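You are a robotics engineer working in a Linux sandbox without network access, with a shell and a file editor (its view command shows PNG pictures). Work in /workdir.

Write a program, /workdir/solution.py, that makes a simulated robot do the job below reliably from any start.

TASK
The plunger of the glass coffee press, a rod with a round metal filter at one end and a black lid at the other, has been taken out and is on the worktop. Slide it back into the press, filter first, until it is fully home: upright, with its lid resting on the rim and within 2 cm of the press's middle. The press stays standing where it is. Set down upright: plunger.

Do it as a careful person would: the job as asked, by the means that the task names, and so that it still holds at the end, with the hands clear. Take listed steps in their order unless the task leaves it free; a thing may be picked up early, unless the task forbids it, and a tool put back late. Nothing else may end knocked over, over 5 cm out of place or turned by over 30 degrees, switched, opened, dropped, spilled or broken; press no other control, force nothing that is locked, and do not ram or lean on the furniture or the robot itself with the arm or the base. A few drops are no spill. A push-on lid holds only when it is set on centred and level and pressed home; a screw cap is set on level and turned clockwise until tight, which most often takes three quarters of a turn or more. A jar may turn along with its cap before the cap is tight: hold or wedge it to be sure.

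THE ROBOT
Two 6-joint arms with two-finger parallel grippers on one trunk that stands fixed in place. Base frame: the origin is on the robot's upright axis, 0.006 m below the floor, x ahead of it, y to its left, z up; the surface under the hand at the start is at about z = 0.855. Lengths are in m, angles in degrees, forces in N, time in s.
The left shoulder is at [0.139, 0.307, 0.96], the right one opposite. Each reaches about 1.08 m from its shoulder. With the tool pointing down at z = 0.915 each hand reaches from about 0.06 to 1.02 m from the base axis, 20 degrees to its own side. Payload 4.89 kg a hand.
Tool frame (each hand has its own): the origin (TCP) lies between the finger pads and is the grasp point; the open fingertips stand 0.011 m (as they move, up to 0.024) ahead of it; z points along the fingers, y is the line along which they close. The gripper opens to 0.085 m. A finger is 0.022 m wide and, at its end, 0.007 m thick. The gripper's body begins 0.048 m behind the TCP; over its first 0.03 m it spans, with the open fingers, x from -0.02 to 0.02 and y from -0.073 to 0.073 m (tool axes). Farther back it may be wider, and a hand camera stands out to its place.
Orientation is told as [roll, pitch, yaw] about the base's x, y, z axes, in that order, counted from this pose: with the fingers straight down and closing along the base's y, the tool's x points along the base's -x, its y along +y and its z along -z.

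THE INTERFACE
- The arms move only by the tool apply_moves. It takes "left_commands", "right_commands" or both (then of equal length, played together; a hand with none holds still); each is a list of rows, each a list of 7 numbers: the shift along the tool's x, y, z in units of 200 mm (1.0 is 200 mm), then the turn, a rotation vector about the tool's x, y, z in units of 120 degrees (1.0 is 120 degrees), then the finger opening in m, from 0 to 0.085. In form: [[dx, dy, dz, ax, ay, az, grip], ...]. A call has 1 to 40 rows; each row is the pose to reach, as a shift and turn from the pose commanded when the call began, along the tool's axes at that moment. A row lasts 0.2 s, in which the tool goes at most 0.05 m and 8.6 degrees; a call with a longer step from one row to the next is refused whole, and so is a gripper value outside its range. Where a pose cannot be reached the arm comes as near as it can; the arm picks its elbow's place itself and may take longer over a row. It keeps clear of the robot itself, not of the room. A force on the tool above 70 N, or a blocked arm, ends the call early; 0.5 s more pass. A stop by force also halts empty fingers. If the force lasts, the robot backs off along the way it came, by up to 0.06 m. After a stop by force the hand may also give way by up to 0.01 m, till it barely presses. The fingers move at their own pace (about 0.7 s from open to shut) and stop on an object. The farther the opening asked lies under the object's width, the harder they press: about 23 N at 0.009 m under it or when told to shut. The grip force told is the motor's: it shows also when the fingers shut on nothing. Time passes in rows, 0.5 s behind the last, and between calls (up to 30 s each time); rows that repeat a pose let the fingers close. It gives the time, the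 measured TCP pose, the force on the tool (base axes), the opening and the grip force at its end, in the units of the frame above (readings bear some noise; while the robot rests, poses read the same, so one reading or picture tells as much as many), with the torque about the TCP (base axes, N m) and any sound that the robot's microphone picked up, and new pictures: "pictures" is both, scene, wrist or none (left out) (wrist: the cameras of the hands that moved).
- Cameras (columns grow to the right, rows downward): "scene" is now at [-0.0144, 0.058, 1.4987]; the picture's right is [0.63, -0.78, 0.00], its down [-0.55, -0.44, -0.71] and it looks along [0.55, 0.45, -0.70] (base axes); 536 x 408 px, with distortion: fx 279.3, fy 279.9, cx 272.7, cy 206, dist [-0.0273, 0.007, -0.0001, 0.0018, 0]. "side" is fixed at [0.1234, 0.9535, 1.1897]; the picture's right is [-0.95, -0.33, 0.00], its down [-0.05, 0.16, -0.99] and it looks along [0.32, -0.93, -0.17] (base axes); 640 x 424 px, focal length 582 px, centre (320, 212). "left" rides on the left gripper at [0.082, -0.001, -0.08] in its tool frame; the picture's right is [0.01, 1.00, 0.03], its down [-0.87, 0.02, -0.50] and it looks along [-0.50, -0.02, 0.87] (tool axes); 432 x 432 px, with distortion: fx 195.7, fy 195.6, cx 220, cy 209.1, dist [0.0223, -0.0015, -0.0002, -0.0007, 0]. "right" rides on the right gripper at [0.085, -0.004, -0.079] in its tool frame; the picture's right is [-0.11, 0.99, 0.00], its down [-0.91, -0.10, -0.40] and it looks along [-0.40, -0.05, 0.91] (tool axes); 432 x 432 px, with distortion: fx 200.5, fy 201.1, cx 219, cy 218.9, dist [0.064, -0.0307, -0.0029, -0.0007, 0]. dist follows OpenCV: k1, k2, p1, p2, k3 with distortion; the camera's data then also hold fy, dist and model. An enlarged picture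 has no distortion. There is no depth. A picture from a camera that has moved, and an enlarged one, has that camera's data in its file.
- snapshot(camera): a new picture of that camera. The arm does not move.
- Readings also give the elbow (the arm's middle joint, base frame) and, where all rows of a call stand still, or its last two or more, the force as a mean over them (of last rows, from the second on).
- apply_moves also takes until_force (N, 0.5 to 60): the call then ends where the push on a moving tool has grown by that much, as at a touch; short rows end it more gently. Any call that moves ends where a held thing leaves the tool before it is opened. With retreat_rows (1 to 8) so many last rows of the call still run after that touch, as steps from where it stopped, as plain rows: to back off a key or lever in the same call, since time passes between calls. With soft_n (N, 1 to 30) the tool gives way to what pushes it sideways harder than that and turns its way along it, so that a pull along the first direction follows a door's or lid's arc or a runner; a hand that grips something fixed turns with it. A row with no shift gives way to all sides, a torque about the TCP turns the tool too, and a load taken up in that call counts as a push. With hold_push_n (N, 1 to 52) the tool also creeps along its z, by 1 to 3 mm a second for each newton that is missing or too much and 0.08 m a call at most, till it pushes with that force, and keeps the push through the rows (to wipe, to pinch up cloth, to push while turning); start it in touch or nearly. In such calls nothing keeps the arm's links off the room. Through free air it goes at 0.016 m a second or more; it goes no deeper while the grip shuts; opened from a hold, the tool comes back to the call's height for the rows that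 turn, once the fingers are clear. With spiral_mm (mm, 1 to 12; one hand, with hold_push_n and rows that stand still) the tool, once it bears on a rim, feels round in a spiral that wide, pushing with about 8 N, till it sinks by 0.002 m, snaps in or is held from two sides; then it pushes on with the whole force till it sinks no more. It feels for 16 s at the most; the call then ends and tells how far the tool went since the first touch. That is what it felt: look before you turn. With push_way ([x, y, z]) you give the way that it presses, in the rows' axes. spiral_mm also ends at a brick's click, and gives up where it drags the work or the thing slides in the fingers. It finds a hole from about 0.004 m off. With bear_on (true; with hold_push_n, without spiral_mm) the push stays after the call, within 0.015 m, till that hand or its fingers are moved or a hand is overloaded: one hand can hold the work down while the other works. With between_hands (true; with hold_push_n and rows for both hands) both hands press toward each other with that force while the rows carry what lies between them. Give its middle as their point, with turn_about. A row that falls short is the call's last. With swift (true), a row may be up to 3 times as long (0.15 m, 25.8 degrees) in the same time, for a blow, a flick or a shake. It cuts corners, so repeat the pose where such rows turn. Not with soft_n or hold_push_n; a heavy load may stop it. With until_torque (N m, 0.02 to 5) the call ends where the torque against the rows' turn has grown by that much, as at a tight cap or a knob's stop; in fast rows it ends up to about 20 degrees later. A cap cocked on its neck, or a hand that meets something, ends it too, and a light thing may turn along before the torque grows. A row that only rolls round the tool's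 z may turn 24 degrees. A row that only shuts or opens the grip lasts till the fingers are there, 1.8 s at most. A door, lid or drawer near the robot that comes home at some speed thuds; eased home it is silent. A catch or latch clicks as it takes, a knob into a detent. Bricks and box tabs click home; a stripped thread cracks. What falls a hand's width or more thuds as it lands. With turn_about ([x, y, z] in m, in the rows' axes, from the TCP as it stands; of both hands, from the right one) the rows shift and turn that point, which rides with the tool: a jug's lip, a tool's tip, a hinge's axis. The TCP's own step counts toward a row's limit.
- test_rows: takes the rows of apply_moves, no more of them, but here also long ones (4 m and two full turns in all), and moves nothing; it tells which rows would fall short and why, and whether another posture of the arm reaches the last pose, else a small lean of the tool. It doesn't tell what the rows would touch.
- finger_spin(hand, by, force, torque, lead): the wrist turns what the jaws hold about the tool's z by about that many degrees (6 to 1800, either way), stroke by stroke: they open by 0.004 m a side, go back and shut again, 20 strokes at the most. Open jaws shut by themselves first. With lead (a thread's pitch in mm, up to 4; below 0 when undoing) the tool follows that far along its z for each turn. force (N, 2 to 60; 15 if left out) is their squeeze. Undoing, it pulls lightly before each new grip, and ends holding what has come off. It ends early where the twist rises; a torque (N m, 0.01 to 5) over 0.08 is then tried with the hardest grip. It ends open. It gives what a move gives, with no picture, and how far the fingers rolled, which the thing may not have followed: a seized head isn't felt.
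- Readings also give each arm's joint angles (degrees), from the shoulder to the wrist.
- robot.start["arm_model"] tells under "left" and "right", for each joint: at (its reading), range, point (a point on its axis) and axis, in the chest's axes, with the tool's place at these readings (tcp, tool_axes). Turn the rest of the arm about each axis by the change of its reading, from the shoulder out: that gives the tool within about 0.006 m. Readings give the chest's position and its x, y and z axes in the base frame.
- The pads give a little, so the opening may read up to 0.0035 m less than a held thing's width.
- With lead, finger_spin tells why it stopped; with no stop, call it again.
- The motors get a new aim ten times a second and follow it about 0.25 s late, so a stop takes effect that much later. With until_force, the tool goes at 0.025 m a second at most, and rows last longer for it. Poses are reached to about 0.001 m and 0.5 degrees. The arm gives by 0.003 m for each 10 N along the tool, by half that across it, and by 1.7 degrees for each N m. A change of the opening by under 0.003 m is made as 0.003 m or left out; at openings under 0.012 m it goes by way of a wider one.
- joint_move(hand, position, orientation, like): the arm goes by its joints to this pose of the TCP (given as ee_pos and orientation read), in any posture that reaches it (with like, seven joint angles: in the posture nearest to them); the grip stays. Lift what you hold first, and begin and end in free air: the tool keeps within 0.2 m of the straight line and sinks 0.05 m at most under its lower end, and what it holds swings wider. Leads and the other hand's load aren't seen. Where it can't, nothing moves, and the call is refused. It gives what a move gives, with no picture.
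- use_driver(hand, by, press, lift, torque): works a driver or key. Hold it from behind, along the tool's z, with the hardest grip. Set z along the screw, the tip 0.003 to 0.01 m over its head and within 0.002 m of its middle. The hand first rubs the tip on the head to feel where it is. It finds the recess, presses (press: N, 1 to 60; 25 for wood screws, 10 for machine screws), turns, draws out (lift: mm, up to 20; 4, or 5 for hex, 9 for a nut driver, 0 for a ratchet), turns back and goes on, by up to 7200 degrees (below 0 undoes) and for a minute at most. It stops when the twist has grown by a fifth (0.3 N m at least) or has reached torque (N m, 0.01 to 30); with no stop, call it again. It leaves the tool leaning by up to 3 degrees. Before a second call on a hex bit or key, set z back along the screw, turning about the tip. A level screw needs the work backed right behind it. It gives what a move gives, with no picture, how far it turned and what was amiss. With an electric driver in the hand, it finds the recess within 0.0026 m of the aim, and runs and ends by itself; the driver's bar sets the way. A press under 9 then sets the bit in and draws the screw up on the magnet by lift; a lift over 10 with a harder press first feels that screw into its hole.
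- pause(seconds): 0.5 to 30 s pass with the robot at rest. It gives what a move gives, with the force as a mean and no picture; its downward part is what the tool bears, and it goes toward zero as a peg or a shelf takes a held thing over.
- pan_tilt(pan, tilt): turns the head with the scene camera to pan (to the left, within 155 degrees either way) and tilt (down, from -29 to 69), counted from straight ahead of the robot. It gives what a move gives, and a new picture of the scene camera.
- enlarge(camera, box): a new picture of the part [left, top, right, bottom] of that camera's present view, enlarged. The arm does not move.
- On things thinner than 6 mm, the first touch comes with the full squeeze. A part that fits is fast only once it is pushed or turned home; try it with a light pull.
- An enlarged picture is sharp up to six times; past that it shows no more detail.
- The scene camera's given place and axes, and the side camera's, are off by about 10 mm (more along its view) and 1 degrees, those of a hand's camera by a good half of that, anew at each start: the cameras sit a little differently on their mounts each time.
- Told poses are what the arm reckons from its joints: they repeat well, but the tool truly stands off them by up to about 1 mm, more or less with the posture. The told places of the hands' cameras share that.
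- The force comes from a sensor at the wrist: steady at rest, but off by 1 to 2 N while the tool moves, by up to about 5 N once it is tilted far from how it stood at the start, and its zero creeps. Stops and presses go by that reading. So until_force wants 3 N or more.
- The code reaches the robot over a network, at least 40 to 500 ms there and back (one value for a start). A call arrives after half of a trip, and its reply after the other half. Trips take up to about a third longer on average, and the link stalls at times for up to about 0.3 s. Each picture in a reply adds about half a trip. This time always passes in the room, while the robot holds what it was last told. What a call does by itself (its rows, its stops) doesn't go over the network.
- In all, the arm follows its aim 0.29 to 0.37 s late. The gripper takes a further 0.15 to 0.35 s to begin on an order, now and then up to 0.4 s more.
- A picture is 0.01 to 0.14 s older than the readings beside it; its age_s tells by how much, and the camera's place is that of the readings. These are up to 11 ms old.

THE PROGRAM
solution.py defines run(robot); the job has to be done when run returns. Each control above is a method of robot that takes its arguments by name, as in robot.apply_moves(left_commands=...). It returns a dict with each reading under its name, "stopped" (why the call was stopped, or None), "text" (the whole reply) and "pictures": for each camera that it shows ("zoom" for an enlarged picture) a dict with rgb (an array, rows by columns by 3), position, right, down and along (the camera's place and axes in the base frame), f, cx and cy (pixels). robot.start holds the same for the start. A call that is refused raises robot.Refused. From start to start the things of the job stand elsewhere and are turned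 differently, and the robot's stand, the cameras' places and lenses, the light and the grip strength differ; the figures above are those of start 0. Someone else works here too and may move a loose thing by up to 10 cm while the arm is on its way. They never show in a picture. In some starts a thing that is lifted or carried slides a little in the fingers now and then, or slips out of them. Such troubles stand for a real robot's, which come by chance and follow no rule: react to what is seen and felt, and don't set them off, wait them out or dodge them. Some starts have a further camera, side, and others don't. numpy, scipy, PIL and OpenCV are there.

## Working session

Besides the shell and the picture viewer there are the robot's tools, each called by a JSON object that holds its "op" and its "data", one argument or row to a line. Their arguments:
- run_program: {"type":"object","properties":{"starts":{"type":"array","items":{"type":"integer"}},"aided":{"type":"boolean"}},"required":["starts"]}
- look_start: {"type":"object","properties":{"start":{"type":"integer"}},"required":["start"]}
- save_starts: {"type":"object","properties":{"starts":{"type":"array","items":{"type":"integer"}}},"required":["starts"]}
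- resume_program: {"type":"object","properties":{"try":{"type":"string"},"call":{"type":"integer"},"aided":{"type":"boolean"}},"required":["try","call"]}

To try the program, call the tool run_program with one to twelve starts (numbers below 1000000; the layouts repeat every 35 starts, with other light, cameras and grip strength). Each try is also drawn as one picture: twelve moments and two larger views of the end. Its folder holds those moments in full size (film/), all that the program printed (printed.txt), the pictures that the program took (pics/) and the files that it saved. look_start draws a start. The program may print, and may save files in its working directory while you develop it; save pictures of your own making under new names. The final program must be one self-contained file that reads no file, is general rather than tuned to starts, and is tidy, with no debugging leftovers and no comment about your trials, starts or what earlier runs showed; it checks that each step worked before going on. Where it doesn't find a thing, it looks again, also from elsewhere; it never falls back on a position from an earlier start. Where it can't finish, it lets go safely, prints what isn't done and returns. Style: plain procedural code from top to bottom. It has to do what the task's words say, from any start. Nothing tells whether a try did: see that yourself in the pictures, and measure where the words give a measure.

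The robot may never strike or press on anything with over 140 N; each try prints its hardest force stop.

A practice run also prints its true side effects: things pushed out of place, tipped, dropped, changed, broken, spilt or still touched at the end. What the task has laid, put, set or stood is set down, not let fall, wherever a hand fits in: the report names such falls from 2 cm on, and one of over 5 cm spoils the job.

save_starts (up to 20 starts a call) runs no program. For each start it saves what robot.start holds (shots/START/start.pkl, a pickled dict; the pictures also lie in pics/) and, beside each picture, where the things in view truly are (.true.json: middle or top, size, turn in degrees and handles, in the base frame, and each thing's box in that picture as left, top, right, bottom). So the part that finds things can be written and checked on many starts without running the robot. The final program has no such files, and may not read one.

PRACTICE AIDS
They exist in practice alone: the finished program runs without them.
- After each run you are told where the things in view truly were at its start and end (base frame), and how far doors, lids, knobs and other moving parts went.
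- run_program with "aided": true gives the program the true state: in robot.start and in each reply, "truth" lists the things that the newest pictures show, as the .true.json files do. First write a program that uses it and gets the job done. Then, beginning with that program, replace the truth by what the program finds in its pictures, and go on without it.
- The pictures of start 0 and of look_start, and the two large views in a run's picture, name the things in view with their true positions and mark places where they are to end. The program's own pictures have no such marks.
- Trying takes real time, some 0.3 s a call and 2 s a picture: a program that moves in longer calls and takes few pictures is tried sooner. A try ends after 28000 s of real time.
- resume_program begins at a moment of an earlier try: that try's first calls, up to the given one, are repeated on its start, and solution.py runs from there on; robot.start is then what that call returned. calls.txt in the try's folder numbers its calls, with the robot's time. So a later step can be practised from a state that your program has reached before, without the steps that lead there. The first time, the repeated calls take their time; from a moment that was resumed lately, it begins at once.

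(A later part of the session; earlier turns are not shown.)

```bash
cd /workdir/dev && wc -l core.py && sed -n 1,420p core.py
```

```text
793 core.py
"""Slide the plunger back into the coffee press.

Both things are solids of revolution, so they are found and measured by fitting their outlines to
the edges in the pictures of the head camera and of both hand cameras. The same fits calibrate the
cameras against each other. One hand takes the plunger by its knob (standing it up first if it
lies), centres it over the press and lowers it by touch, while the other hand watches.

A thing's pose is (foot, axis): the middle of its underside and the unit vector along its length.
A tool's pose is (position, axes). All that is known so far is kept in the dict `world`.
"""
import cv2
import numpy as np
from scipy.optimize import least_squares
from scipy.spatial.transform import Rotation

UP = np.array([0.0, 0.0, 1.0])
TOOL_DOWN = np.diag([-1.0, 1.0, -1.0])
HANDS = ("left", "right")
CAMERAS = ("scene", "left", "right")

# Convex parts as (radius, height) profiles in mm at nominal size; the true size is measured.
LID = {
    "plug": [(40.7, 127), (40.7, 142)],
    "lid": [(45.2, 142), (45.2, 152), (39.4, 155.7), (3, 159)],
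    "knob": [(2.6, 169), (13.7, 175.7), (14.4, 186.6), (12.2, 188.5)],
}
STEEL = {"filter_low": [(40.2, 0)], "filter_high": [(40.2, 6.5)], "rod": [(1.8, 7), (1.8, 127)]}
PLUNGER = {**LID, **STEEL}
PRESS = {
    "base": [(44, 0.5), (46, 2.6), (46.2, 46.2)],
    "glass": [(45, 46), (43.3, 161)],
    "band": [(45.7, 118.8), (45.7, 137)],
    "hole_low": [(42.7, 117.7)],
    "hole_high": [(43.5, 139)],
    "rim": [(42.6, 160.5)],
}
FILTER_RADIUS, PLUG_HEIGHT, FLANGE_HEIGHT, KNOB_HEIGHT = 0.040, 0.127, 0.1415, 0.181
LID_RADIUS, RIM_HEIGHT = 0.0452, 0.161

# Layout of the calibration vector: each camera's shift and turn on its mount, each thing's
# scale across and along its axis, and the height of the worktop.
MOUNT = {"scene": slice(0, 6), "left": slice(6, 12), "right": slice(12, 18)}
SCALE = {"plunger": slice(18, 20), "press": slice(20, 22)}
WORKTOP = 22

FAIR_FIT, GOOD_FIT = 0.45, 0.6  # shares of an outline that a picture bears out

OPEN, SHUT = 0.062, 0.0
KNOB_AHEAD = 0.006  # of the TCP, which keeps the fingertips just off the lid
STANDOFF = 0.08
WATCH_HEIGHT, TRAVEL_HEIGHT = 0.47, 0.33  # of the TCP over the worktop
CARRY_GAP = 0.035  # between the filter and the rim
TOUCH = 4.0


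class Setback(Exception):
    """A step did not work; the message says which."""


# ---------------------------------------------------------------- geometry

def unit(v):
    return v / np.maximum(np.linalg.norm(v, axis=-1, keepdims=True), 1e-12)


def turn(rotvec):
    return cv2.Rodrigues(np.asarray(rotvec, float))[0]


def turn_between(a, b):
    """The shortest turn that takes the unit vector a to b."""
    return turn(unit(np.cross(a, b)) * np.arccos(np.clip(a @ b, -1, 1)))


def rotvec_of(matrix):
    return Rotation.from_matrix(matrix).as_rotvec()


def tilt_of(axis):
    return np.degrees(np.arccos(np.clip(axis[2], -1, 1)))


def heading_of(v):
    return np.degrees(np.arctan2(v[1], v[0]))


def direction(heading, tilt):
    return Rotation.from_euler("yz", [tilt, heading], degrees=True).apply(UP)


def tool_axes(heading, lean, roll=0):
    """Fingers down, then rolled about themselves and leant so that they point along heading."""
    return Rotation.from_euler("zyz", [roll, -lean, heading], degrees=True).as_matrix() @ TOOL_DOWN


def steps_along(poses, step):
    """The tool poses on the way from the first pose through the others, at most step apart."""
    out = []
    for (p0, axes0), (p1, axes1) in zip(poses, poses[1:]):
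        rotvec = rotvec_of(axes0.T @ axes1)
        count = int(max(np.linalg.norm(p1 - p0) / step, np.linalg.norm(rotvec) / np.radians(7))) + 1
        out += [(p0 + t * (p1 - p0), axes0 @ turn(t * rotvec)) for t in np.arange(1, count + 1) / count]
    return out


def point_on(world, kind, height, pose=None):
    """The point on a thing's axis at this nominal height."""
    foot, axis = pose or world[kind]
    return foot + axis * height * world["calibration"][SCALE[kind]][1]


def from_rim(world, height, pose=None):
    """From the middle of the press's rim to the point of the plunger's axis at this height."""
    return point_on(world, "plunger", height, pose) - point_on(world, "press", RIM_HEIGHT)


def in_press(world, pose=None):
    offset = from_rim(world, 0, pose)
    return offset[2] < -0.008 and np.linalg.norm(offset[:2]) < 0.03


def is_home(world):
    offset = from_rim(world, FLANGE_HEIGHT)
    return abs(offset[2]) < 0.003 and np.linalg.norm(offset[:2]) < 0.006


# ---------------------------------------------------------------- cameras

def told_camera(picture):
    axes = np.column_stack([picture["right"], picture["down"], picture["along"]])
    return {"eye": np.array(picture["position"], float), "axes": turn(rotvec_of(axes)),
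            "f": picture["f"], "centre": np.array([picture["cx"], picture["cy"]]) - 0.5}


def corrected(camera, mount):
    return dict(camera, eye=camera["eye"] + camera["axes"] @ mount[:3], axes=camera["axes"] @ turn(mount[3:]))


def project(camera, points):
    local = (points - camera["eye"]) @ camera["axes"]
    return local[..., :2] / np.maximum(local[..., 2:], 0.02) * camera["f"] + camera["centre"]


def pixels_per_metre(camera, points):
    return camera["f"] / np.maximum((points - camera["eye"]) @ camera["axes"][:, 2], 0.02)


def camera_now(world, name):
    camera = world["cameras"][name]
    if name in HANDS:
        position, axes = tool_pose(world, name)
        camera = dict(camera, eye=position + axes @ camera["eye"], axes=axes @ camera["axes"])
    return corrected(camera, world["calibration"][MOUNT[name]])


def picture_size(world, name):
    return np.array(world["robot"].start["pictures"][name]["rgb"].shape[1::-1])


def take_picture(world, name, low, high):
    """An undistorted picture of this box of the view: its told camera, its true one and its pixels."""
    picture = world["robot"].enlarge(camera=name, box=[int(v) for v in (*low, *high)])["pictures"]["zoom"]
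    told = told_camera(picture)
    return told, corrected(told, world["calibration"][MOUNT[name]]), np.asarray(picture["rgb"], np.float32)


# ---------------------------------------------------------------- outlines and edges

def place(body, pose, scale):
    """Body points (an offset from the axis, then a height) as points of the base frame."""
    foot, axis = pose
    radial = body[:, :3] - np.outer(body[:, :3] @ axis, axis)
    return foot + scale[0] * radial + scale[1] * body[:, 3:] * axis


def outward(sides):
    return unit(np.column_stack([sides[:, 1], -sides[:, 0]]))


def beyond(hull, pixels):
    """How far each pixel lies outside a convex polygon."""
    normals = outward(np.roll(hull, -1, 0) - hull)
    return (pixels @ normals.T - (hull * normals).sum(1)).max(1)


def silhouette(profile, camera, pose, scale):
    """The corners of a convex part's outline, as body points and as pixels."""
    across = unit(np.cross(pose[1], np.eye(3)[np.argmin(abs(pose[1]))]))
    angles = np.linspace(0, 2 * np.pi, 64, endpoint=False)
    ring = np.outer(np.cos(angles), across) + np.outer(np.sin(angles), np.cross(pose[1], across))
    body = np.vstack([np.column_stack([ring * r, np.full(len(ring), h)]) for r, h in profile]) / 1000
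    pixels = project(camera, place(body, pose, scale))
    corners = cv2.convexHull(pixels.astype(np.float32), returnPoints=False)[:, 0]
    return body[corners], pixels[corners]


def outline(shape, camera, pose, scale, spacing=0.003):
    """Points on the visible edges of a thing: body point, pixel, normal (dark to light) and part."""
    hulls = {part: silhouette(profile, camera, pose, scale) for part, profile in shape.items()}
    eye_height = 1000 * (camera["eye"] - pose[0]) @ pose[1]
    remoteness = {part: max(profile[0][1] - eye_height, eye_height - profile[-1][1]) for part, profile in shape.items()}
    columns = []
    for part, (corners, hull) in hulls.items():
        millimetre = 0.001 * pixels_per_metre(camera, place(corners, pose, scale)).max()
        sides = np.roll(hull, -1, 0) - hull
        run_up = np.append(0, np.cumsum(np.linalg.norm(sides, axis=1) + 1e-9))
        stops = np.arange(0, run_up[-1], 1000 * spacing * millimetre)
        side = np.searchsorted(run_up[:-1], stops, side="right") - 1
        share = ((stops - run_up[side]) / np.diff(run_up)[side])[:, None]
        body = corners[side] * (1 - share) + np.roll(corners, -1, 0)[side] * share
        pixels, normals = project(camera, place(body, pose, scale)), outward(sides[side])

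        seen, covers = np.full(len(body), part != "glass"), list(camera.get("covers", []))
        if part == "base":
            covers.append(hulls["glass"][1])
        elif part in ("hole_low", "hole_high"):
            seen = beyond(hulls["hole_low" if part == "hole_high" else "hole_high"][1], pixels) < -2 * millimetre
            normals = -normals
        elif part not in PRESS:
            covers += [hulls[other][1] for other in shape
                       if other != part and (remoteness[other] < remoteness[part] or {part, other} <= set(LID))]
        for cover in covers:
            seen &= beyond(cover, pixels) > millimetre
        columns.append((body[seen], pixels[seen], normals[seen], np.full(seen.sum(), part)))
    return dict(zip(("body", "pixel", "normal", "part"), map(np.concatenate, zip(*columns))))


def edge_maps(image):
    """How clear an edge there is near each pixel: 16 maps by its direction, then 8 for either sign."""
    level = np.log(cv2.GaussianBlur(image.mean(2), (0, 0), 0.6) + 15)
    gx, gy = cv2.Sobel(level, cv2.CV_32F, 1, 0) / 8, cv2.Sobel(level, cv2.CV_32F, 0, 1) / 8
    slope = np.hypot(gx, gy) + 1e-6
    along = [(gx * np.cos(a) + gy * np.sin(a)) / slope for a in np.arange(16) * np.pi / 8]
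    maps = [np.clip((c - 0.8) / 0.15, 0, 1) * np.clip((slope - 0.02) / 0.1, 0, 1) for c in along]
    maps += [np.clip((abs(c) - 0.8) / 0.15, 0, 1) * np.clip((slope - 0.01) / 0.025, 0, 1) for c in along[:8]]
    maps = np.array([cv2.blur(cv2.dilate(np.float32(m), np.ones((3, 3))), (3, 3)) for m in maps])
    maps[:, [0, -1]] = maps[:, :, [0, -1]] = 0
    return maps


def best_shift(maps, line, reach):
    """The score and the shift in pixels at which an outline lies best on the edges."""
    sector = np.round(np.arctan2(line["normal"][:, 1], line["normal"][:, 0]) * 8 / np.pi).astype(int)
    layer = np.where(np.isin(line["part"], [*STEEL, "rim"]), 16 + sector % 8, sector % 16)
    shifts = np.arange(-int(reach), int(reach) + 1)
    pixels = np.round(line["pixel"]).astype(int)
    cols = np.clip(pixels[:, :1] + shifts, 0, maps.shape[2] - 1)
    rows = np.clip(pixels[:, 1:] + shifts, 0, maps.shape[1] - 1)
    weights = np.where(np.isin(line["part"], [*STEEL]), 0.4, 1.0)
    scores = np.tensordot(weights, maps[layer[:, None, None], rows[:, :, None], cols[:, None, :]], 1)
    row, col = np.unravel_index(scores.argmax(), scores.shape)
    return scores[row, col] / max(weights.sum(), 1), shifts[[col, row]]


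def nearest_edges(image, line, reach):
    """For each outline point: how far along its normal the picture's edge lies, and how clear (0 to 1)."""
    span = np.arange(-reach - 2, reach + 2.1, 0.5)
    grid = line["pixel"][:, None] + line["normal"][:, None] * span[:, None]
    sideways = outward(line["normal"])[:, None]
    colours = np.mean([cv2.remap(image, np.float32(grid + s * sideways), None, cv2.INTER_LINEAR,
                                 borderMode=cv2.BORDER_REPLICATE) for s in range(-2, 3)], 0)
    grey = colours.mean(2)
    change = colours[:, 5:-1] - colours[:, 1:-5]
    response = change.mean(2)
    steel, rim = np.isin(line["part"], [*STEEL]), line["part"] == "rim"
    response[steel] = np.sqrt((change[steel] ** 2).mean(2))  # steel may be darker or lighter
    response[rim] = (grey[:, 6:] + grey[:, :-6] - 2 * grey[:, 3:-3])[rim]  # the rim is a dark line
    response /= grey.mean(1, keepdims=True) + 15

    span, before, middle, after = span[4:-4], response[:, :-2], response[:, 1:-1], response[:, 2:]
    peaks = np.where((middle > before) & (middle >= after), np.clip(middle, 0, 0.4), 0)
    best = np.arange(len(peaks)), (np.sqrt(peaks) * np.exp(-0.5 * (span / reach) ** 2)).argmax(1)
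    bend = np.minimum(before[best] - 2 * middle[best] + after[best], -1e-6)
    offsets = span[best[1]] + 0.25 * np.clip((before[best] - after[best]) / bend, -1, 1)
    in_view = ((line["pixel"] > 3) & (line["pixel"] < np.array(image.shape[1::-1]) - 4)).all(1)
    return offsets, in_view * np.clip((peaks[best] - 0.02) / 0.06, 0, 1)


def nudged(pose, change):
    return pose[0] + change[:3], unit(pose[1] + change[3:])


def misfit(line, camera, pose, scale):
    """How many pixels the thing's edges lie off those that were found in the picture."""
    return ((project(camera, place(line["body"], pose, scale)) - line["edge"]) * line["normal"]).sum(1)


def fit_outline(shape, camera, image, pose, scale):
    """Pull an outline onto the edges: gives the share that is borne out, the pose and those points."""
    for reach in (12, 9, 6, 4, 3, 2.5):
        line = outline(shape, camera, pose, scale)
        if not 30 < len(line["part"]) < 3000:
            return 0, pose, line
        offsets, clarity = nearest_edges(image, line, reach)
        line["edge"] = line["pixel"] + line["normal"] * offsets[:, None]
        line["weight"] = clarity * np.where(line["part"] == "rod", 0.5, 1)

        def residuals(change):
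            return np.append(line["weight"] * misfit(line, camera, nudged(pose, change), scale), 10 * change)

        fit = least_squares(residuals, np.zeros(6), loss="cauchy", f_scale=reach / 5, x_scale=0.01, max_nfev=8)
        pose = nudged(pose, fit.x)
    good = (abs(misfit(line, camera, pose, scale)) < 1.2) & (clarity > 0.25)
    steel = np.isin(line["part"], [*STEEL])
    share = min(good[group].mean() for group in (steel, ~steel) if group.any())
    return share, pose, {key: column[good] for key, column in line.items()}


# ---------------------------------------------------------------- finding and measuring

def lid_lightness(camera, image, pose, scale):
    """The share of the lid's area that is too light to be black plastic."""
    mask = np.zeros(image.shape[:2], np.uint8)
    cv2.fillConvexPoly(mask, np.int32(silhouette(LID["lid"], camera, pose, scale)[1]), 1)
    grey = image.mean(2)
    return np.mean(grey[mask > 0] > 0.65 * np.percentile(grey, 85)) if mask.any() else 1.0


def plausible(world, kind, camera, image, pose, guess):
    """Whether a fitted outline can be the thing: the empty press and the plunger resemble each other."""
    if np.linalg.norm(point_on(world, kind, PLUG_HEIGHT, pose) - point_on(world, kind, PLUG_HEIGHT, guess)) > 0.15:
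        return False
    if kind == "press":
        return tilt_of(pose[1]) < 6
    if in_press(world, guess) and from_rim(world, FLANGE_HEIGHT, pose)[2] < -0.012:
        return False
    return bool(world["holder"]) or lid_lightness(camera, image, pose, world["calibration"][SCALE[kind]]) < 0.25


def sight(world, name, kind, guess):
    """Look closely with one camera for a thing near a guessed pose; None if it is not seen there."""
    shape = PRESS if kind == "press" else LID if in_press(world, guess) else PLUNGER
    scale = world["calibration"][SCALE[kind]]
    camera, size = camera_now(world, name), picture_size(world, name)
    ends = np.array([point_on(world, kind, h, guess) for h in (0.12 if shape is LID else 0, 0.16)])
    pixels, border = project(camera, ends), 0.08 * pixels_per_metre(camera, ends)[:, None]
    if (pixels < 0).any() or (pixels > size).any():
        return None
    low, high = np.maximum((pixels - border).min(0), 0), np.minimum((pixels + border).max(0), size)
    told, camera, image = take_picture(world, name, low, high)
    if kind == "press" and "plunger" in world and (world["holder"] or in_press(world)):
        camera["covers"] = [silhouette(profile, camera, world["plunger"], scale)[1]
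                            for profile in (LID if in_press(world) else PLUNGER).values()]

    density = pixels_per_metre(camera, ends.mean(0))
    shrink = min(1.0, 400 / density)
    small = dict(camera, f=camera["f"] * shrink, centre=(camera["centre"] + 0.5) * shrink - 0.5,
                 covers=[cover * shrink for cover in camera.get("covers", [])])
    maps = edge_maps(cv2.resize(image, None, fx=shrink, fy=shrink, interpolation=cv2.INTER_AREA))
    image = cv2.GaussianBlur(image, (0, 0), 0.8)

    def slid_onto_edges(lean):
        axis = turn_between(UP, guess[1]) @ lean
        foot = guess[0] + PLUG_HEIGHT * (guess[1] - axis)
        score, shift = best_shift(maps, outline(shape, small, (foot, axis), scale, 0.006), 0.04 * density * shrink)
        return score, (foot + camera["axes"][:, :2] @ shift / (density * shrink), axis)

    starts = [guess, slid_onto_edges(UP)[1]]
    if shape is PLUNGER:
        leans = [direction(heading, tilt) for tilt in (8, 16, 25) for heading in range(0, 360, 30)]
        starts.append(max(map(slid_onto_edges, leans), key=lambda trial: trial[0])[1])
    fits = [fit_outline(shape, camera, image, start, scale) for start in starts]
    fits = [fit for fit in fits if fit[0] > FAIR_FIT and plausible(world, kind, camera, image, fit[1], guess)]
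    if not fits:
        return None
    share, pose, line = max(fits, key=lambda fit: fit[0])
    return {"name": name, "told": told, "pose": pose, "line": line, "share": share}


def reconcile(world, kind, sightings):
    """Fit one pose, and the calibration, to the sightings; keep both if the sightings agree."""
    prior, start = world["calibration"], sightings[0]["pose"]
    whiten = np.linalg.inv(np.linalg.cholesky(world["covariance"]))
    weights = [s["line"]["weight"] / 0.0015 / pixels_per_metre(s["told"], place(s["line"]["body"], start, (1, 1)))
               for s in sightings]

    def errors(x):
        calibration, pose = prior + x[6:], nudged(start, x[:6])
        known = [whiten @ x[6:], x[3:6]]
        if kind == "press":
            known += [pose[1][:2] / 0.002, [(pose[0][2] - calibration[WORKTOP]) / 0.0002]]
        return [np.concatenate(known)] + [
            w * misfit(s["line"], corrected(s["told"], calibration[MOUNT[s["name"]]]), pose, calibration[SCALE[kind]])
            for s, w in zip(sightings, weights)]

    fit = least_squares(lambda x: np.concatenate(errors(x)), np.zeros(6 + len(prior)), x_scale=0.05, max_nfev=6)
    surprise, *misfits = errors(fit.x)
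    if surprise @ surprise > 40 or max(np.sqrt(np.mean(m ** 2)) for m in misfits) > 0.5:
        return False
    foot, axis = nudged(start, fit.x[:6])
    world[kind] = foot, UP if kind == "press" else axis
    world["calibration"] = prior + fit.x[6:]
    world["covariance"] = np.linalg.inv(fit.jac.T @ fit.jac)[6:, 6:]
    return True


def measure(world, kind, found=None):
    """Measure a thing near its last pose, or near a sighting; gives the number of cameras that agree."""
    guess = found["pose"] if found else world[kind]
    sightings = [found if found and found["name"] == name else sight(world, name, kind, guess) for name in CAMERAS]
    sightings = sorted(filter(None, sightings), key=lambda s: -s["share"])
    if not sightings or len(sightings) == 1 and sightings[0]["share"] < GOOD_FIT:
        return 0
    groups = [sightings]
    if len(sightings) == 3:
        groups += [sightings[:2], sightings[::2], sightings[1:]]
    return next((len(group) for group in groups if reconcile(world, kind, group)), 0)


def likely_poses(world, kind, camera, maps, axes):
    """The few poses on the worktop, with one of these axes, whose outlines fit a whole view best."""
    shape = PRESS if kind == "press" else PLUNGER
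    scale, worktop = world["calibration"][SCALE[kind]], world["calibration"][WORKTOP]
    doubt = np.sqrt(world["covariance"][WORKTOP, WORKTOP])
    levels = [worktop] if doubt < 0.02 else [worktop - doubt, worktop, worktop + doubt]
    cells = [np.array([x, y, z]) for x in np.arange(0.15, 1.2, 0.11) for y in np.arange(-0.77, 0.8, 0.11) for z in levels]
    trials = []
    for axis in axes:
        lift = FILTER_RADIUS * np.linalg.norm(axis[:2]) + 0.09 * axis[2]
        for cell in cells:
```

```bash
cd /workdir/dev && sed -n 420,1000p core.py
```

```text
        for cell in cells:
            middle = cell + lift * UP
            pixel, density = project(camera, middle), pixels_per_metre(camera, middle)
            if (pixel < 0).any() or (pixel > maps.shape[:0:-1]).any() or density > camera["f"] / 0.2:
                continue
            line = outline(shape, camera, (middle - 0.09 * axis, axis), scale, 0.008)
            score, shift = best_shift(maps, line, 0.07 * density)
            ray = camera["axes"] @ np.append((pixel + shift - camera["centre"]) / camera["f"], 1)
            if ray[2] < -0.1:
                trials.append((score, camera["eye"] + ray * (middle[2] - camera["eye"][2]) / ray[2] - 0.09 * axis, axis))
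    poses = []
    for score, foot, axis in sorted(trials, key=lambda trial: -trial[0]):
        if score > 0.4 and len(poses) < 3 and all(
                np.linalg.norm(project(camera, foot) - project(camera, other)) > 12 for other, _ in poses):
            poses.append((foot, axis))
    return poses


def search(world, kind):
    """Look for a thing all over the worktop, with one camera after the other."""
    lying = [direction(heading, 88) for heading in range(0, 360, 15)]
    for name in CAMERAS:
        _, camera, image = take_picture(world, name, (0, 0), picture_size(world, name))
        maps = edge_maps(image)
        for axes in [[UP]] if kind == "press" else [[UP], lying]:
            for guess in likely_poses(world, kind, camera, maps, axes):
                found = sight(world, name, kind, guess)
                if found and found["share"] > GOOD_FIT and measure(world, kind, found):
                    return True
    return False


def locate(world, kind):
    """With empty hands: find a thing where it was last, else anywhere, else from other viewpoints."""
    if kind in world and measure(world, kind) or search(world, kind):
        return
    for x, y in ((0.5, 0), (0.45, 0.3), (0.45, -0.3), (0.85, 0)):
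        watch(world, [np.array([x, y + side, world["calibration"][WORKTOP]]) for side in (-0.1, 0.1)])
        if search(world, kind):
            return
    raise Setback(f"the {kind} is nowhere to be seen on the worktop")


# ---------------------------------------------------------------- moving the arms

def tool_pose(world, hand):
    reading = world["reading"]
    axes = Rotation.from_euler("xyz", reading[hand + "_orientation"], degrees=True).as_matrix() @ TOOL_DOWN
    return np.array(reading[hand + "_ee_pos"], float), axes


def arm_chain(world, hand, angles):
    """The points of the joints and of the TCP, the joints' axes and the tool's axes at these angles."""
    model = world["robot"].start["arm_model"][hand]
    axes, shift = np.transpose(world["reading"]["chest axes"]), np.array(world["reading"]["chest position"])
    points, hinges = [], []
    for point, hinge, angle in zip(np.array(model["point"]), np.array(model["axis"]), angles - model["at"]):
        points.append(shift + axes @ point)
        hinges.append(axes @ hinge)
        axes = axes @ turn(hinge * np.radians(angle))
        shift = points[-1] - axes @ point
    return np.array(points + [shift + axes @ model["tcp"]]), np.array(hinges), axes @ np.transpose(model["tool_axes"])


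def link_points(points):
    return np.vstack([np.linspace(a, b, 5) for a, b in zip(points[2:], points[3:])])


def strain(world, hand, path):
    """How awkward a path of the tool is for the arm: 0 if it is easy, infinite if it cannot be done."""
    limits = np.array(world["robot"].start["arm_model"][hand]["range"])
    other = HANDS[hand == "left"]
    other_arm = link_points(arm_chain(world, other, np.array(world["reading"][other + "_joint angles"]))[0])
    angles, worst = np.array(world["reading"][hand + "_joint angles"], float), 0
    for position, axes in steps_along([tool_pose(world, hand)] + path, 0.04):
        for _ in range(3):
            points, hinges, now = arm_chain(world, hand, angles)
            jacobian = np.hstack([np.cross(hinges, points[-1] - points[:-1]), 0.3 * hinges]).T
            error = np.append(position - points[-1], 0.3 * rotvec_of(axes @ now.T))
            angles += np.degrees(np.linalg.solve(jacobian.T @ jacobian + 1e-5 * np.eye(7), jacobian.T @ error))
        leeway = np.minimum(angles - limits[:, 0], limits[:, 1] - angles)[limits[:, 1] > limits[:, 0]].min()
        mobility = np.linalg.svd(jacobian, compute_uv=False)[-1]
        gap = np.linalg.norm(link_points(points)[:, None] - other_arm, axis=2).min()
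        if np.linalg.norm(error) > 0.002 or leeway < 4 or mobility < 0.03 or gap < 0.14:
            return np.inf
        worst = max(worst, 1 - leeway / 20, 1 - mobility / 0.11, 1 - gap / 0.2)
    return worst


def loosen(world, name):
    """A camera that has moved is off its told place in a slightly new way."""
    world["covariance"][MOUNT[name], MOUNT[name]] += np.diag([0.0003] * 3 + [0.0006] * 3) ** 2


def play(world, hand, rows, **options):
    """Play rows; a held plunger goes along with the tool. Gives why the call stopped, or None."""
    p0, axes0 = tool_pose(world, hand)
    reply = world["robot"].apply_moves(**{hand + "_commands": np.array(rows, float).tolist()}, **options)
    world["reading"].update(reply)
    if world["holder"] == hand:
        p1, axes1 = tool_pose(world, hand)
        foot, axis = world["plunger"]
        world["plunger"] = p1 + axes1 @ axes0.T @ (foot - p0), axes1 @ axes0.T @ axis
        if reply[hand + "_grip_width"] < 0.015:
            world["holder"] = None
            raise Setback("the plunger slipped out of the fingers")
    return reply["stopped"]


def move(world, hand, path, step=0.035, touch=None):
    """Take the tool along a path. With touch (N), stop at a contact and tell whether there was one."""
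    poses = steps_along([tool_pose(world, hand)] + path, step)
    options = {"until_force": touch} if touch else {}
    loosen(world, hand)
    for first in range(0, len(poses), 40):
        p0, axes0 = tool_pose(world, hand)
        rows = [[*(axes0.T @ (p - p0) / 0.2), *(np.degrees(rotvec_of(axes0.T @ axes)) / 120), world["opening"][hand]]
                for p, axes in poses[first:first + 40]]
        stopped = play(world, hand, rows, **options)
        if stopped and touch:
            return True
        if stopped:
            raise Setback(f"the {hand} hand was {stopped}")
    if np.linalg.norm(tool_pose(world, hand)[0] - path[-1][0]) > 0.01:
        raise Setback(f"the {hand} hand fell short of its aim")
    return False


def set_fingers(world, hand, opening):
    world["opening"][hand] = opening
    play(world, hand, [[0, 0, 0, 0, 0, 0, opening]] * 2)


def watch(world, spots):
    """Park the hands high up on either side of these spots, with all cameras looking at them."""
    middle, worktop = np.mean(spots, 0), world["calibration"][WORKTOP]
    sides = [("left", max(spot[1] for spot in spots) + 0.26), ("right", min(spot[1] for spot in spots) - 0.26)]
    if sides[0][1] < tool_pose(world, "left")[0][1]:
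        sides.reverse()
    for hand, y in sides:
        position, axes = tool_pose(world, hand)
        raised = np.append(position[:2], max(position[2], worktop + TRAVEL_HEIGHT))
        post = np.array([np.clip(middle[0] - 0.12, 0.38, 0.55), np.clip(y, -0.62, 0.62), worktop + WATCH_HEIGHT])
        aimed = post, tool_axes(heading_of(middle - post), 30)
        paths = [[(raised, axes), (post, axes), aimed], [(raised, axes), aimed],
                 [(raised, axes), unwound(world, hand, post), aimed]]
        path = next((path for path in paths if strain(world, hand, path) < np.inf), None)
        if path:
            move(world, hand, path)
    gaze = unit(middle + 0.15 * UP - world["cameras"]["scene"]["eye"])
    reply = world["robot"].pan_tilt(pan=float(heading_of(gaze)), tilt=float(min(tilt_of(gaze) - 90, 68)))
    world["cameras"]["scene"] = told_camera(reply["pictures"]["scene"])
    loosen(world, "scene")


def from_shoulder(world, hand, point):
    return point - world["robot"].start["arm_model"][hand]["point"][0] - world["reading"]["chest position"]


def unwound(world, hand, position):
    """The pose at this position with the fingers down and the wrist in the middle of its range."""
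    return position, tool_axes(heading_of(from_shoulder(world, hand, position)), 0)


# ---------------------------------------------------------------- handling the plunger

def grip_pose(world, hold, pose=None, standoff=0.0):
    """The tool's pose on the knob; hold is the tool's axes for an upright plunger."""
    axes = turn_between(UP, (pose or world["plunger"])[1]) @ hold
    return point_on(world, "plunger", KNOB_HEIGHT, pose) - (KNOB_AHEAD + standoff) * axes[:, 2], axes


def approach(world, hand, hold):
    """The path from where the hand is parked to just short of the knob, coming from above."""
    position, axes = grip_pose(world, hold, standoff=STANDOFF)
    above = np.append(position[:2], max(position[2], world["calibration"][WORKTOP] + TRAVEL_HEIGHT))
    return [unwound(world, hand, tool_pose(world, hand)[0]), (above, axes), (position, axes)]


def take_knob(world, grips, route):
    """Take the plunger with the grip (dislike, hand, hold) that suits a route of its poses best."""
    costs = [dislike + strain(world, hand, approach(world, hand, hold) + [grip_pose(world, hold, p) for p in route])
             for dislike, hand, hold in grips]
    if min(costs) == np.inf:
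        raise Setback("neither hand can take the plunger where it has to go")
    _, hand, hold = grips[int(np.argmin(costs))]
    world["opening"][hand] = OPEN
    aim = grip_pose(world, hold)
    move(world, hand, approach(world, hand, hold))
    if not measure(world, "plunger") or np.linalg.norm(grip_pose(world, hold)[0] - aim[0]) > 0.02:
        raise Setback("the plunger is no longer where it was")
    move(world, hand, [grip_pose(world, hold, standoff=0.045)], step=0.015)
    move(world, hand, [grip_pose(world, hold)], step=0.004, touch=TOUCH)
    if measure(world, "plunger") and np.linalg.norm(grip_pose(world, hold)[0] - tool_pose(world, hand)[0]) < 0.005:
        set_fingers(world, hand, SHUT)
        if 0.022 < world["reading"][hand + "_grip_width"] < 0.036:
            world["holder"] = hand
            return
    let_go(world, hand)
    raise Setback("the fingers missed the knob")


def let_go(world, hand):
    world["holder"] = None
    set_fingers(world, hand, OPEN)
    position, axes = tool_pose(world, hand)
    move(world, hand, [(position - STANDOFF * axes[:, 2], axes)], step=0.015)


def carrying(world, route):
    """The tool's path that takes the held plunger through these poses."""
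    position, axes = tool_pose(world, world["holder"])
    foot, axis = world["plunger"]
    swings = [turn_between(axis, pose[1]) for pose in route]
    return [(pose[0] + swing @ (position - foot), swing @ axes) for pose, swing in zip(route, swings)]


def shift_held(world, offset, step, touch=None):
    position, axes = tool_pose(world, world["holder"])
    return move(world, world["holder"], [(position + offset, axes)], step, touch)


def set_down(world):
    """Lower the held plunger till something bears it, and let go."""
    height = world["plunger"][0][2] - world["calibration"][WORKTOP]
    if not (height > 0.02 and shift_held(world, (0.015 - height) * UP, 0.005, TOUCH)):
        shift_held(world, -0.04 * UP, 0.0015, TOUCH)
    let_go(world, world["holder"])


def stand_up(world):
    """Raise a lying plunger by its knob, with the filter just off the worktop, and set it down."""
    foot, axis = world["plunger"]
    heading, worktop = heading_of(axis), world["calibration"][WORKTOP]
    radius = FILTER_RADIUS * world["calibration"][SCALE["plunger"]][0]
    spot = np.append((foot + 0.07 * axis)[:2], worktop)
    route = [(foot, axis)]
    for share in np.linspace(0, 1, 7):
        leaning = direction(heading, tilt_of(axis) * (1 - share))
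        height = worktop + 0.008 + radius * np.linalg.norm(leaning[:2])
        route.append((np.append((foot + share * (spot - foot))[:2], height), leaning))
    grips = [(abs(lean - 65) / 100 + roll / 600, hand, tool_axes(heading, lean, roll))
             for hand in HANDS for lean in (45, 55, 65, 75) for roll in (0, 180)]
    take_knob(world, grips, route)
    world["spot"] = spot
    move(world, world["holder"], carrying(world, route[1:]), step=0.012)
    if measure(world, "plunger"):
        move(world, world["holder"], carrying(world, route[-1:]), step=0.005)
    set_down(world)


def pick_up(world):
    """Take the upright plunger and, unless it is in the press already, lift it higher than the rim."""
    foot = world["plunger"][0]
    over = point_on(world, "press", RIM_HEIGHT) + CARRY_GAP * UP
    lifted = np.append(foot[:2], over[2])
    way = [] if in_press(world) else [(lifted, UP), (over, UP)]
    route = [world["plunger"], *way, (world["press"][0], UP)]
    grips = []
    for hand in HANDS:
        out = from_shoulder(world, hand, (foot + over) / 2)
        grips += [(lean / 100 + abs(aside) / 200 + abs(np.linalg.norm(out) - 0.55), hand, tool_axes(heading_of(out) + aside, lean))
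                  for lean in (25, 35, 45, 55) for aside in (0, -30, 30)]
    take_knob(world, grips, route)
    if way:
        world["spot"] = foot
        shift_held(world, lifted - foot, 0.015)


def measure_both(world):
    """While the plunger is held: measure the press, wherever it is now, and the plunger in the hand."""
    if not (measure(world, "press") or search(world, "press")):
        raise Setback("the press is out of sight")
    if not (measure(world, "plunger") or measure(world, "plunger")):
        raise Setback("the plunger cannot be made out in the hand")


def enter_press(world):
    """Bring the filter over the mouth of the press, upright and centred, and lower it into the glass."""
    for _ in range(10):
        rim, offset = point_on(world, "press", RIM_HEIGHT), from_rim(world, 0)
        gap = CARRY_GAP if np.linalg.norm(offset[:2]) > 0.01 else 0.02
        path = carrying(world, [(rim + np.append(offset[:2], gap), world["plunger"][1]), (rim + gap * UP, UP)])
        if strain(world, world["holder"], path) == np.inf:
            raise Setback("the press is out of reach with this grip")
        move(world, world["holder"], path, step=0.02)
        measure_both(world)
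        offset = from_rim(world, 0)
        if np.linalg.norm(offset[:2]) > 0.003 or tilt_of(world["plunger"][1]) > 1.5:
            continue
        shift_held(world, 0.008 * UP - offset, 0.004, TOUCH)
        if not shift_held(world, -0.03 * UP, 0.002, TOUCH):
            return
        shift_held(world, 0.02 * UP, 0.005)
    raise Setback("the filter does not go into the press")


def push_home(world):
    """Slide the plunger down, centre its lid and lower that onto the rim."""
    gap = from_rim(world, PLUG_HEIGHT)[2]
    if gap > 0.025:
        shift_held(world, 0.02 * UP - from_rim(world, PLUG_HEIGHT), 0.005, 2 * TOUCH)
    measure_both(world)
    for force in (TOUCH, TOUCH, 2 * TOUCH, 3 * TOUCH, 5 * TOUCH):
        if not in_press(world):
            raise Setback("the filter is not in the press")
        offset = from_rim(world, PLUG_HEIGHT)
        shift_held(world, np.append(-offset[:2], max(0.006 - offset[2], 0)), 0.003)
        touched = shift_held(world, -(from_rim(world, FLANGE_HEIGHT)[2] + 0.008) * UP, 0.0015, force)
        measure_both(world)
        if touched and is_home(world):
            return
    raise Setback("the lid does not go down onto the rim")


def put_back(world):
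    """Free the hand safely: leave the plunger in the press, or stand it where it was taken from."""
    if not in_press(world):
        rise = max(CARRY_GAP - from_rim(world, 0)[2], 0)
        shift_held(world, rise * UP, 0.015)
        above = np.append(world["spot"][:2], world["plunger"][0][2])
        move(world, world["holder"], carrying(world, [(above, UP)]), step=0.02)
    set_down(world)


# ---------------------------------------------------------------- the job

def new_world(robot):
    spread = [0.012] * 3 + [0.02] * 3 + ([0.006] * 3 + [0.012] * 3) * 2 + [0.006] * 4 + [0.05]
    covariance = np.diag(spread) ** 2
    covariance[18:22, 18:22] += 0.05 ** 2  # the two things are large or small together
    world = {"robot": robot, "reading": dict(robot.start), "holder": None, "opening": dict.fromkeys(HANDS, 0.085),
             "calibration": np.array([0.0] * 18 + [1.0] * 4 + [0.86]), "covariance": covariance,
             "cameras": {name: told_camera(robot.start["pictures"][name]) for name in CAMERAS}}
    for hand in HANDS:
        position, axes = tool_pose(world, hand)
        camera = world["cameras"][hand]
        camera.update(eye=axes.T @ (camera["eye"] - position), axes=axes.T @ camera["axes"])
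    return world


def next_step(world):
    """See how things stand, with the hands clear, and do what is due; True once the job is done."""
    for kind in ("press", "plunger"):
        if kind not in world:
            locate(world, kind)
    watch(world, [world["press"][0], world["plunger"][0]])
    locate(world, "press")
    locate(world, "plunger")
    if is_home(world):
        return True
    if tilt_of(world["plunger"][1]) > 30:
        stand_up(world)
        return False
    pick_up(world)
    if not in_press(world):
        enter_press(world)
    push_home(world)
    let_go(world, world["holder"])
    return False


def run(robot):
    world = new_world(robot)
    for _ in range(9):
        try:
            if next_step(world):
                print("Done: the plunger is home, with its lid on the rim of the press.")
                return
        except (Setback, robot.Refused) as setback:
            print(f"Setback: {setback}.")
            if world["holder"]:
                put_back(world)
    print("Not done: the plunger has not been seen fully home in the press.")
```

```bash
cd /workdir/dev && cat wrap.py; echo ------; cat sumr.py; echo ------; cat show.py; echo -----; cat ed.py; ls /workdir /workdir/runs | head -80
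```

```text
# ======== development logging
import pickle as _pk, time as _tm, traceback as _tb
_T={};_L=[];_PIC=[];_S=[]
def _log(*a): _L.append(' '.join(str(x) for x in a))
def _truth(kind):
    c=_T.get('plunger' if kind=='plunger' else 'coffee press')
    if not c: return None
    if kind=='plunger':
        a=unit(np.array(c['handles'][0])-c['centre']) if c['tilt']>0 else UP
        return np.array(c['centre'])-a*c['size'][2]/2,a
    y=np.radians(c['yaw']);p=np.array(c['centre'])-(c['size'][0]-c['size'][1])/2*np.array([np.cos(y),np.sin(y),0])*0.93;p[2]=c['foot_top_z'][0];return p,UP
class _Rb:
    def __init__(s,r): s.r=r;s.start=r.start;s.Refused=r.Refused;s.note(r.start)
    def note(s,x):
        for t in x.get('truth',[]): _T[t['name']]=t
        return x
    def __getattr__(s,n):
        def f(**k):
            x=s.note(getattr(s.r,n)(**k))
            if n=='enlarge': _PIC.append(x['pictures']['zoom'])
            if n=='apply_moves':
                h='left' if 'left_commands' in k else 'right'
                _log('   mv',x['time'],h,len(k[h+'_commands']),x[h+'_ee_pos'],x[h+'_orientation'],'F',x[h+'_wrist_force'],'w',x[h+'_grip_width'],x[h+'_grasp_force'],(x['stopped'] or '')[:80],x.get('heard',''))
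            return x
        return f
def _wrap():
    g=globals();s0=sight;r0=reconcile
    def s1(world,name,kind,guess):
        n=len(_PIC);t=_tm.process_time();r=s0(world,name,kind,guess)
        _S.append('%s:%s'%(name[0],'%.2f'%r['share'] if r else 'X' if len(_PIC)>n else '-'))
        if len(_PIC)>n: _PIC[-1]=dict(pic=_PIC[-1],name=name,kind=kind,guess=guess,truth=_truth(kind),got=r and (r['share'],r['pose']),world={k:(v.copy() if hasattr(v,'copy') else v) for k,v in world.items() if k!='robot' and k!='reading'},reading={k:v for k,v in world['reading'].items() if k!='pictures'})
        return r
    def r1(world,kind,ss):
        r=r0(world,kind,ss);t=_truth(kind);e=''
        if r:
            e='at %s tilt %.1f'%(world[kind][0].round(4),tilt_of(world[kind][1]))
            if t: e+=' ERR foot %s top %s'%(((world[kind][0]-t[0])*1000).round(1),((point_on(world,kind,0.18)-point_on(world,kind,0.18,t))*1000).round(1))
        _log(' see',len(_PIC),kind,' '.join(_S),len(ss),'ok' if r else 'REJECT',e,world['calibration'][18:].round(3));_S.clear();return r
    g['sight']=s1;g['reconcile']=r1
    for n in('search','watch','stand_up','pick_up','enter_press','push_home','let_go','put_back','set_down'):
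        def mk(n,f):
            def h(world,*a,**k):
                _log('>',n,*[x for x in a if isinstance(x,str)])
                try: return f(world,*a,**k)
                except Setback as e: _log('SETBACK',n,e);raise
            return h
        g[n]=mk(n,g[n])
_run=run
def run(robot):
    _wrap();t=_tm.process_time()
    try:
        rb=_Rb(robot)
        if '_pre' in globals(): _pre(rb)
        _run(rb)
    except BaseException: _log(_tb.format_exc());raise
    finally:
        _log('cpu',_tm.process_time()-t)
        open('dev.txt','w').write('\n'.join(_L)+'\n');_pk.dump(_PIC,open('pics.pkl','wb'))
------
import sys,glob,re,numpy as np
for d in sorted(glob.glob(f'/workdir/runs/{sys.argv[1]}_*'),key=lambda d:int(d.split('start')[-1])):
    try: L=open(d+'/dev.txt').read().split('\n')
    except: continue
    see=[l for l in L if l.startswith(' see')]
    stops=[l.split()[1] for l in L if 'stopped' in l]
    ph='';out=[]
    for l in L:
        if l.startswith('>'): out.append(l.split()[1][:5]+':')
        if l.startswith(' see'):
            out.append(('P' if ' press' in l else 'L')+re.search(r'(\d) (ok|REJ)',l)[1]+('!' if 'REJ' in l else ''))
        if 'stopped' in l: out.append('STOP')
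        if 'thud' in l: out.append('THUD')
        if l.startswith('SETB'): out.append('['+l[8:]+']')
    print(d.split('start')[-1],' '.join(out).replace(': ',':'))
------
import sys,pickle,cv2,numpy as np
sys.path.insert(0,'/workdir/dev')
import core as C
class Fake:
    def __init__(s,p): s.p=p;s.start={'pictures':{'scene':{'rgb':np.zeros((408,536,3))},'left':{'rgb':np.zeros((432,432,3))},'right':{'rgb':np.zeros((432,432,3))}}}
    def enlarge(s,**k): return {'pictures':{'zoom':s.p}}
fo=C.fit_outline;fits=[]
def rec(*a,**k):
    r=fo(*a,**k);fits.append((r,a,k));return r
C.fit_outline=rec
def replay(e,guess=None):
    w=dict(e['world'],robot=Fake(e['pic']),reading=e['reading']);fits.clear()
    return C.sight(w,e['name'],e['kind'],guess or e['guess'])
def draw(e,label=''):
    if 'pic' not in e: im=e['rgb'][:,:,::-1].copy()
    else:
        r=replay(e);im=(255*(e['pic']['rgb'][:,:,::-1]/255.)**0.6).astype('uint8').copy()
        if fits:
            (sh,pose,line),a,k=max(fits,key=lambda f:f[0][0])
            for p in C.outline(a[0],a[1],pose,a[4])['pixel']: cv2.circle(im,tuple(np.round(p).astype(int).tolist()),1,(0,0,255),-1)
            for p in line['pixel']: cv2.circle(im,tuple(np.round(p).astype(int).tolist()),1,(0,255,0),-1)
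            label+=' %s %s %.2f %s'%(e['name'],e['kind'],sh,'ok' if r else 'X')
    H,W=im.shape[:2];x=(W-H)//2;im=cv2.resize(im[:,x:x+H] if 'pic' in e else im,(380,380),interpolation=cv2.INTER_AREA);cv2.putText(im,label,(4,16),0,0.5,(0,255,255),1);return im
def sheet(ims,n=4):
    while len(ims)%n: ims.append(ims[0]*0)
    cv2.imwrite('/workdir/pics/a.png',np.vstack([np.hstack(ims[i:i+n]) for i in range(0,len(ims),n)]))
if __name__=='__main__':
    ims=[]
    for a in sys.argv[1:]:
        if not a.isdigit(): P=pickle.load(open(f'/workdir/runs/{a}/pics.pkl','rb'))
        else: ims.append(draw(P[int(a)-1],a))
    sheet(ims)
-----
def edit(*pairs,f='/workdir/dev/core.py'):
    s=open(f).read()
    for a,b in zip(pairs[::2],pairs[1::2]):
        assert s.count(a)==1,(s.count(a),a)
        s=s.replace(a,b)
    open(f,'w').write(s)
def func(name,new,f='/workdir/dev/core.py'):
    s=open(f).read();i=s.index('\ndef '+name+'(')+1;j=s.find('\n\n\n',i)
    s=s[:i]+new.strip('\n')+(s[j:] if j>0 else '\n')
    open(f,'w').write(s)
/workdir:
dev
mont.py
pics
runs
shots
solution.py
start0
summ.py

/workdir/runs:
004_start0
004_start54
005_start0
005_start2
005_start5
006_start1
006_start10
006_start11
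006_start2
006_start3
006_start4
006_start6
006_start7
006_start8
006_start9
007_start54
008_start0
008_start1
008_start54
009_start12
009_start13
009_start14
009_start15
009_start16
009_start17
009_start54
009_start800049
```

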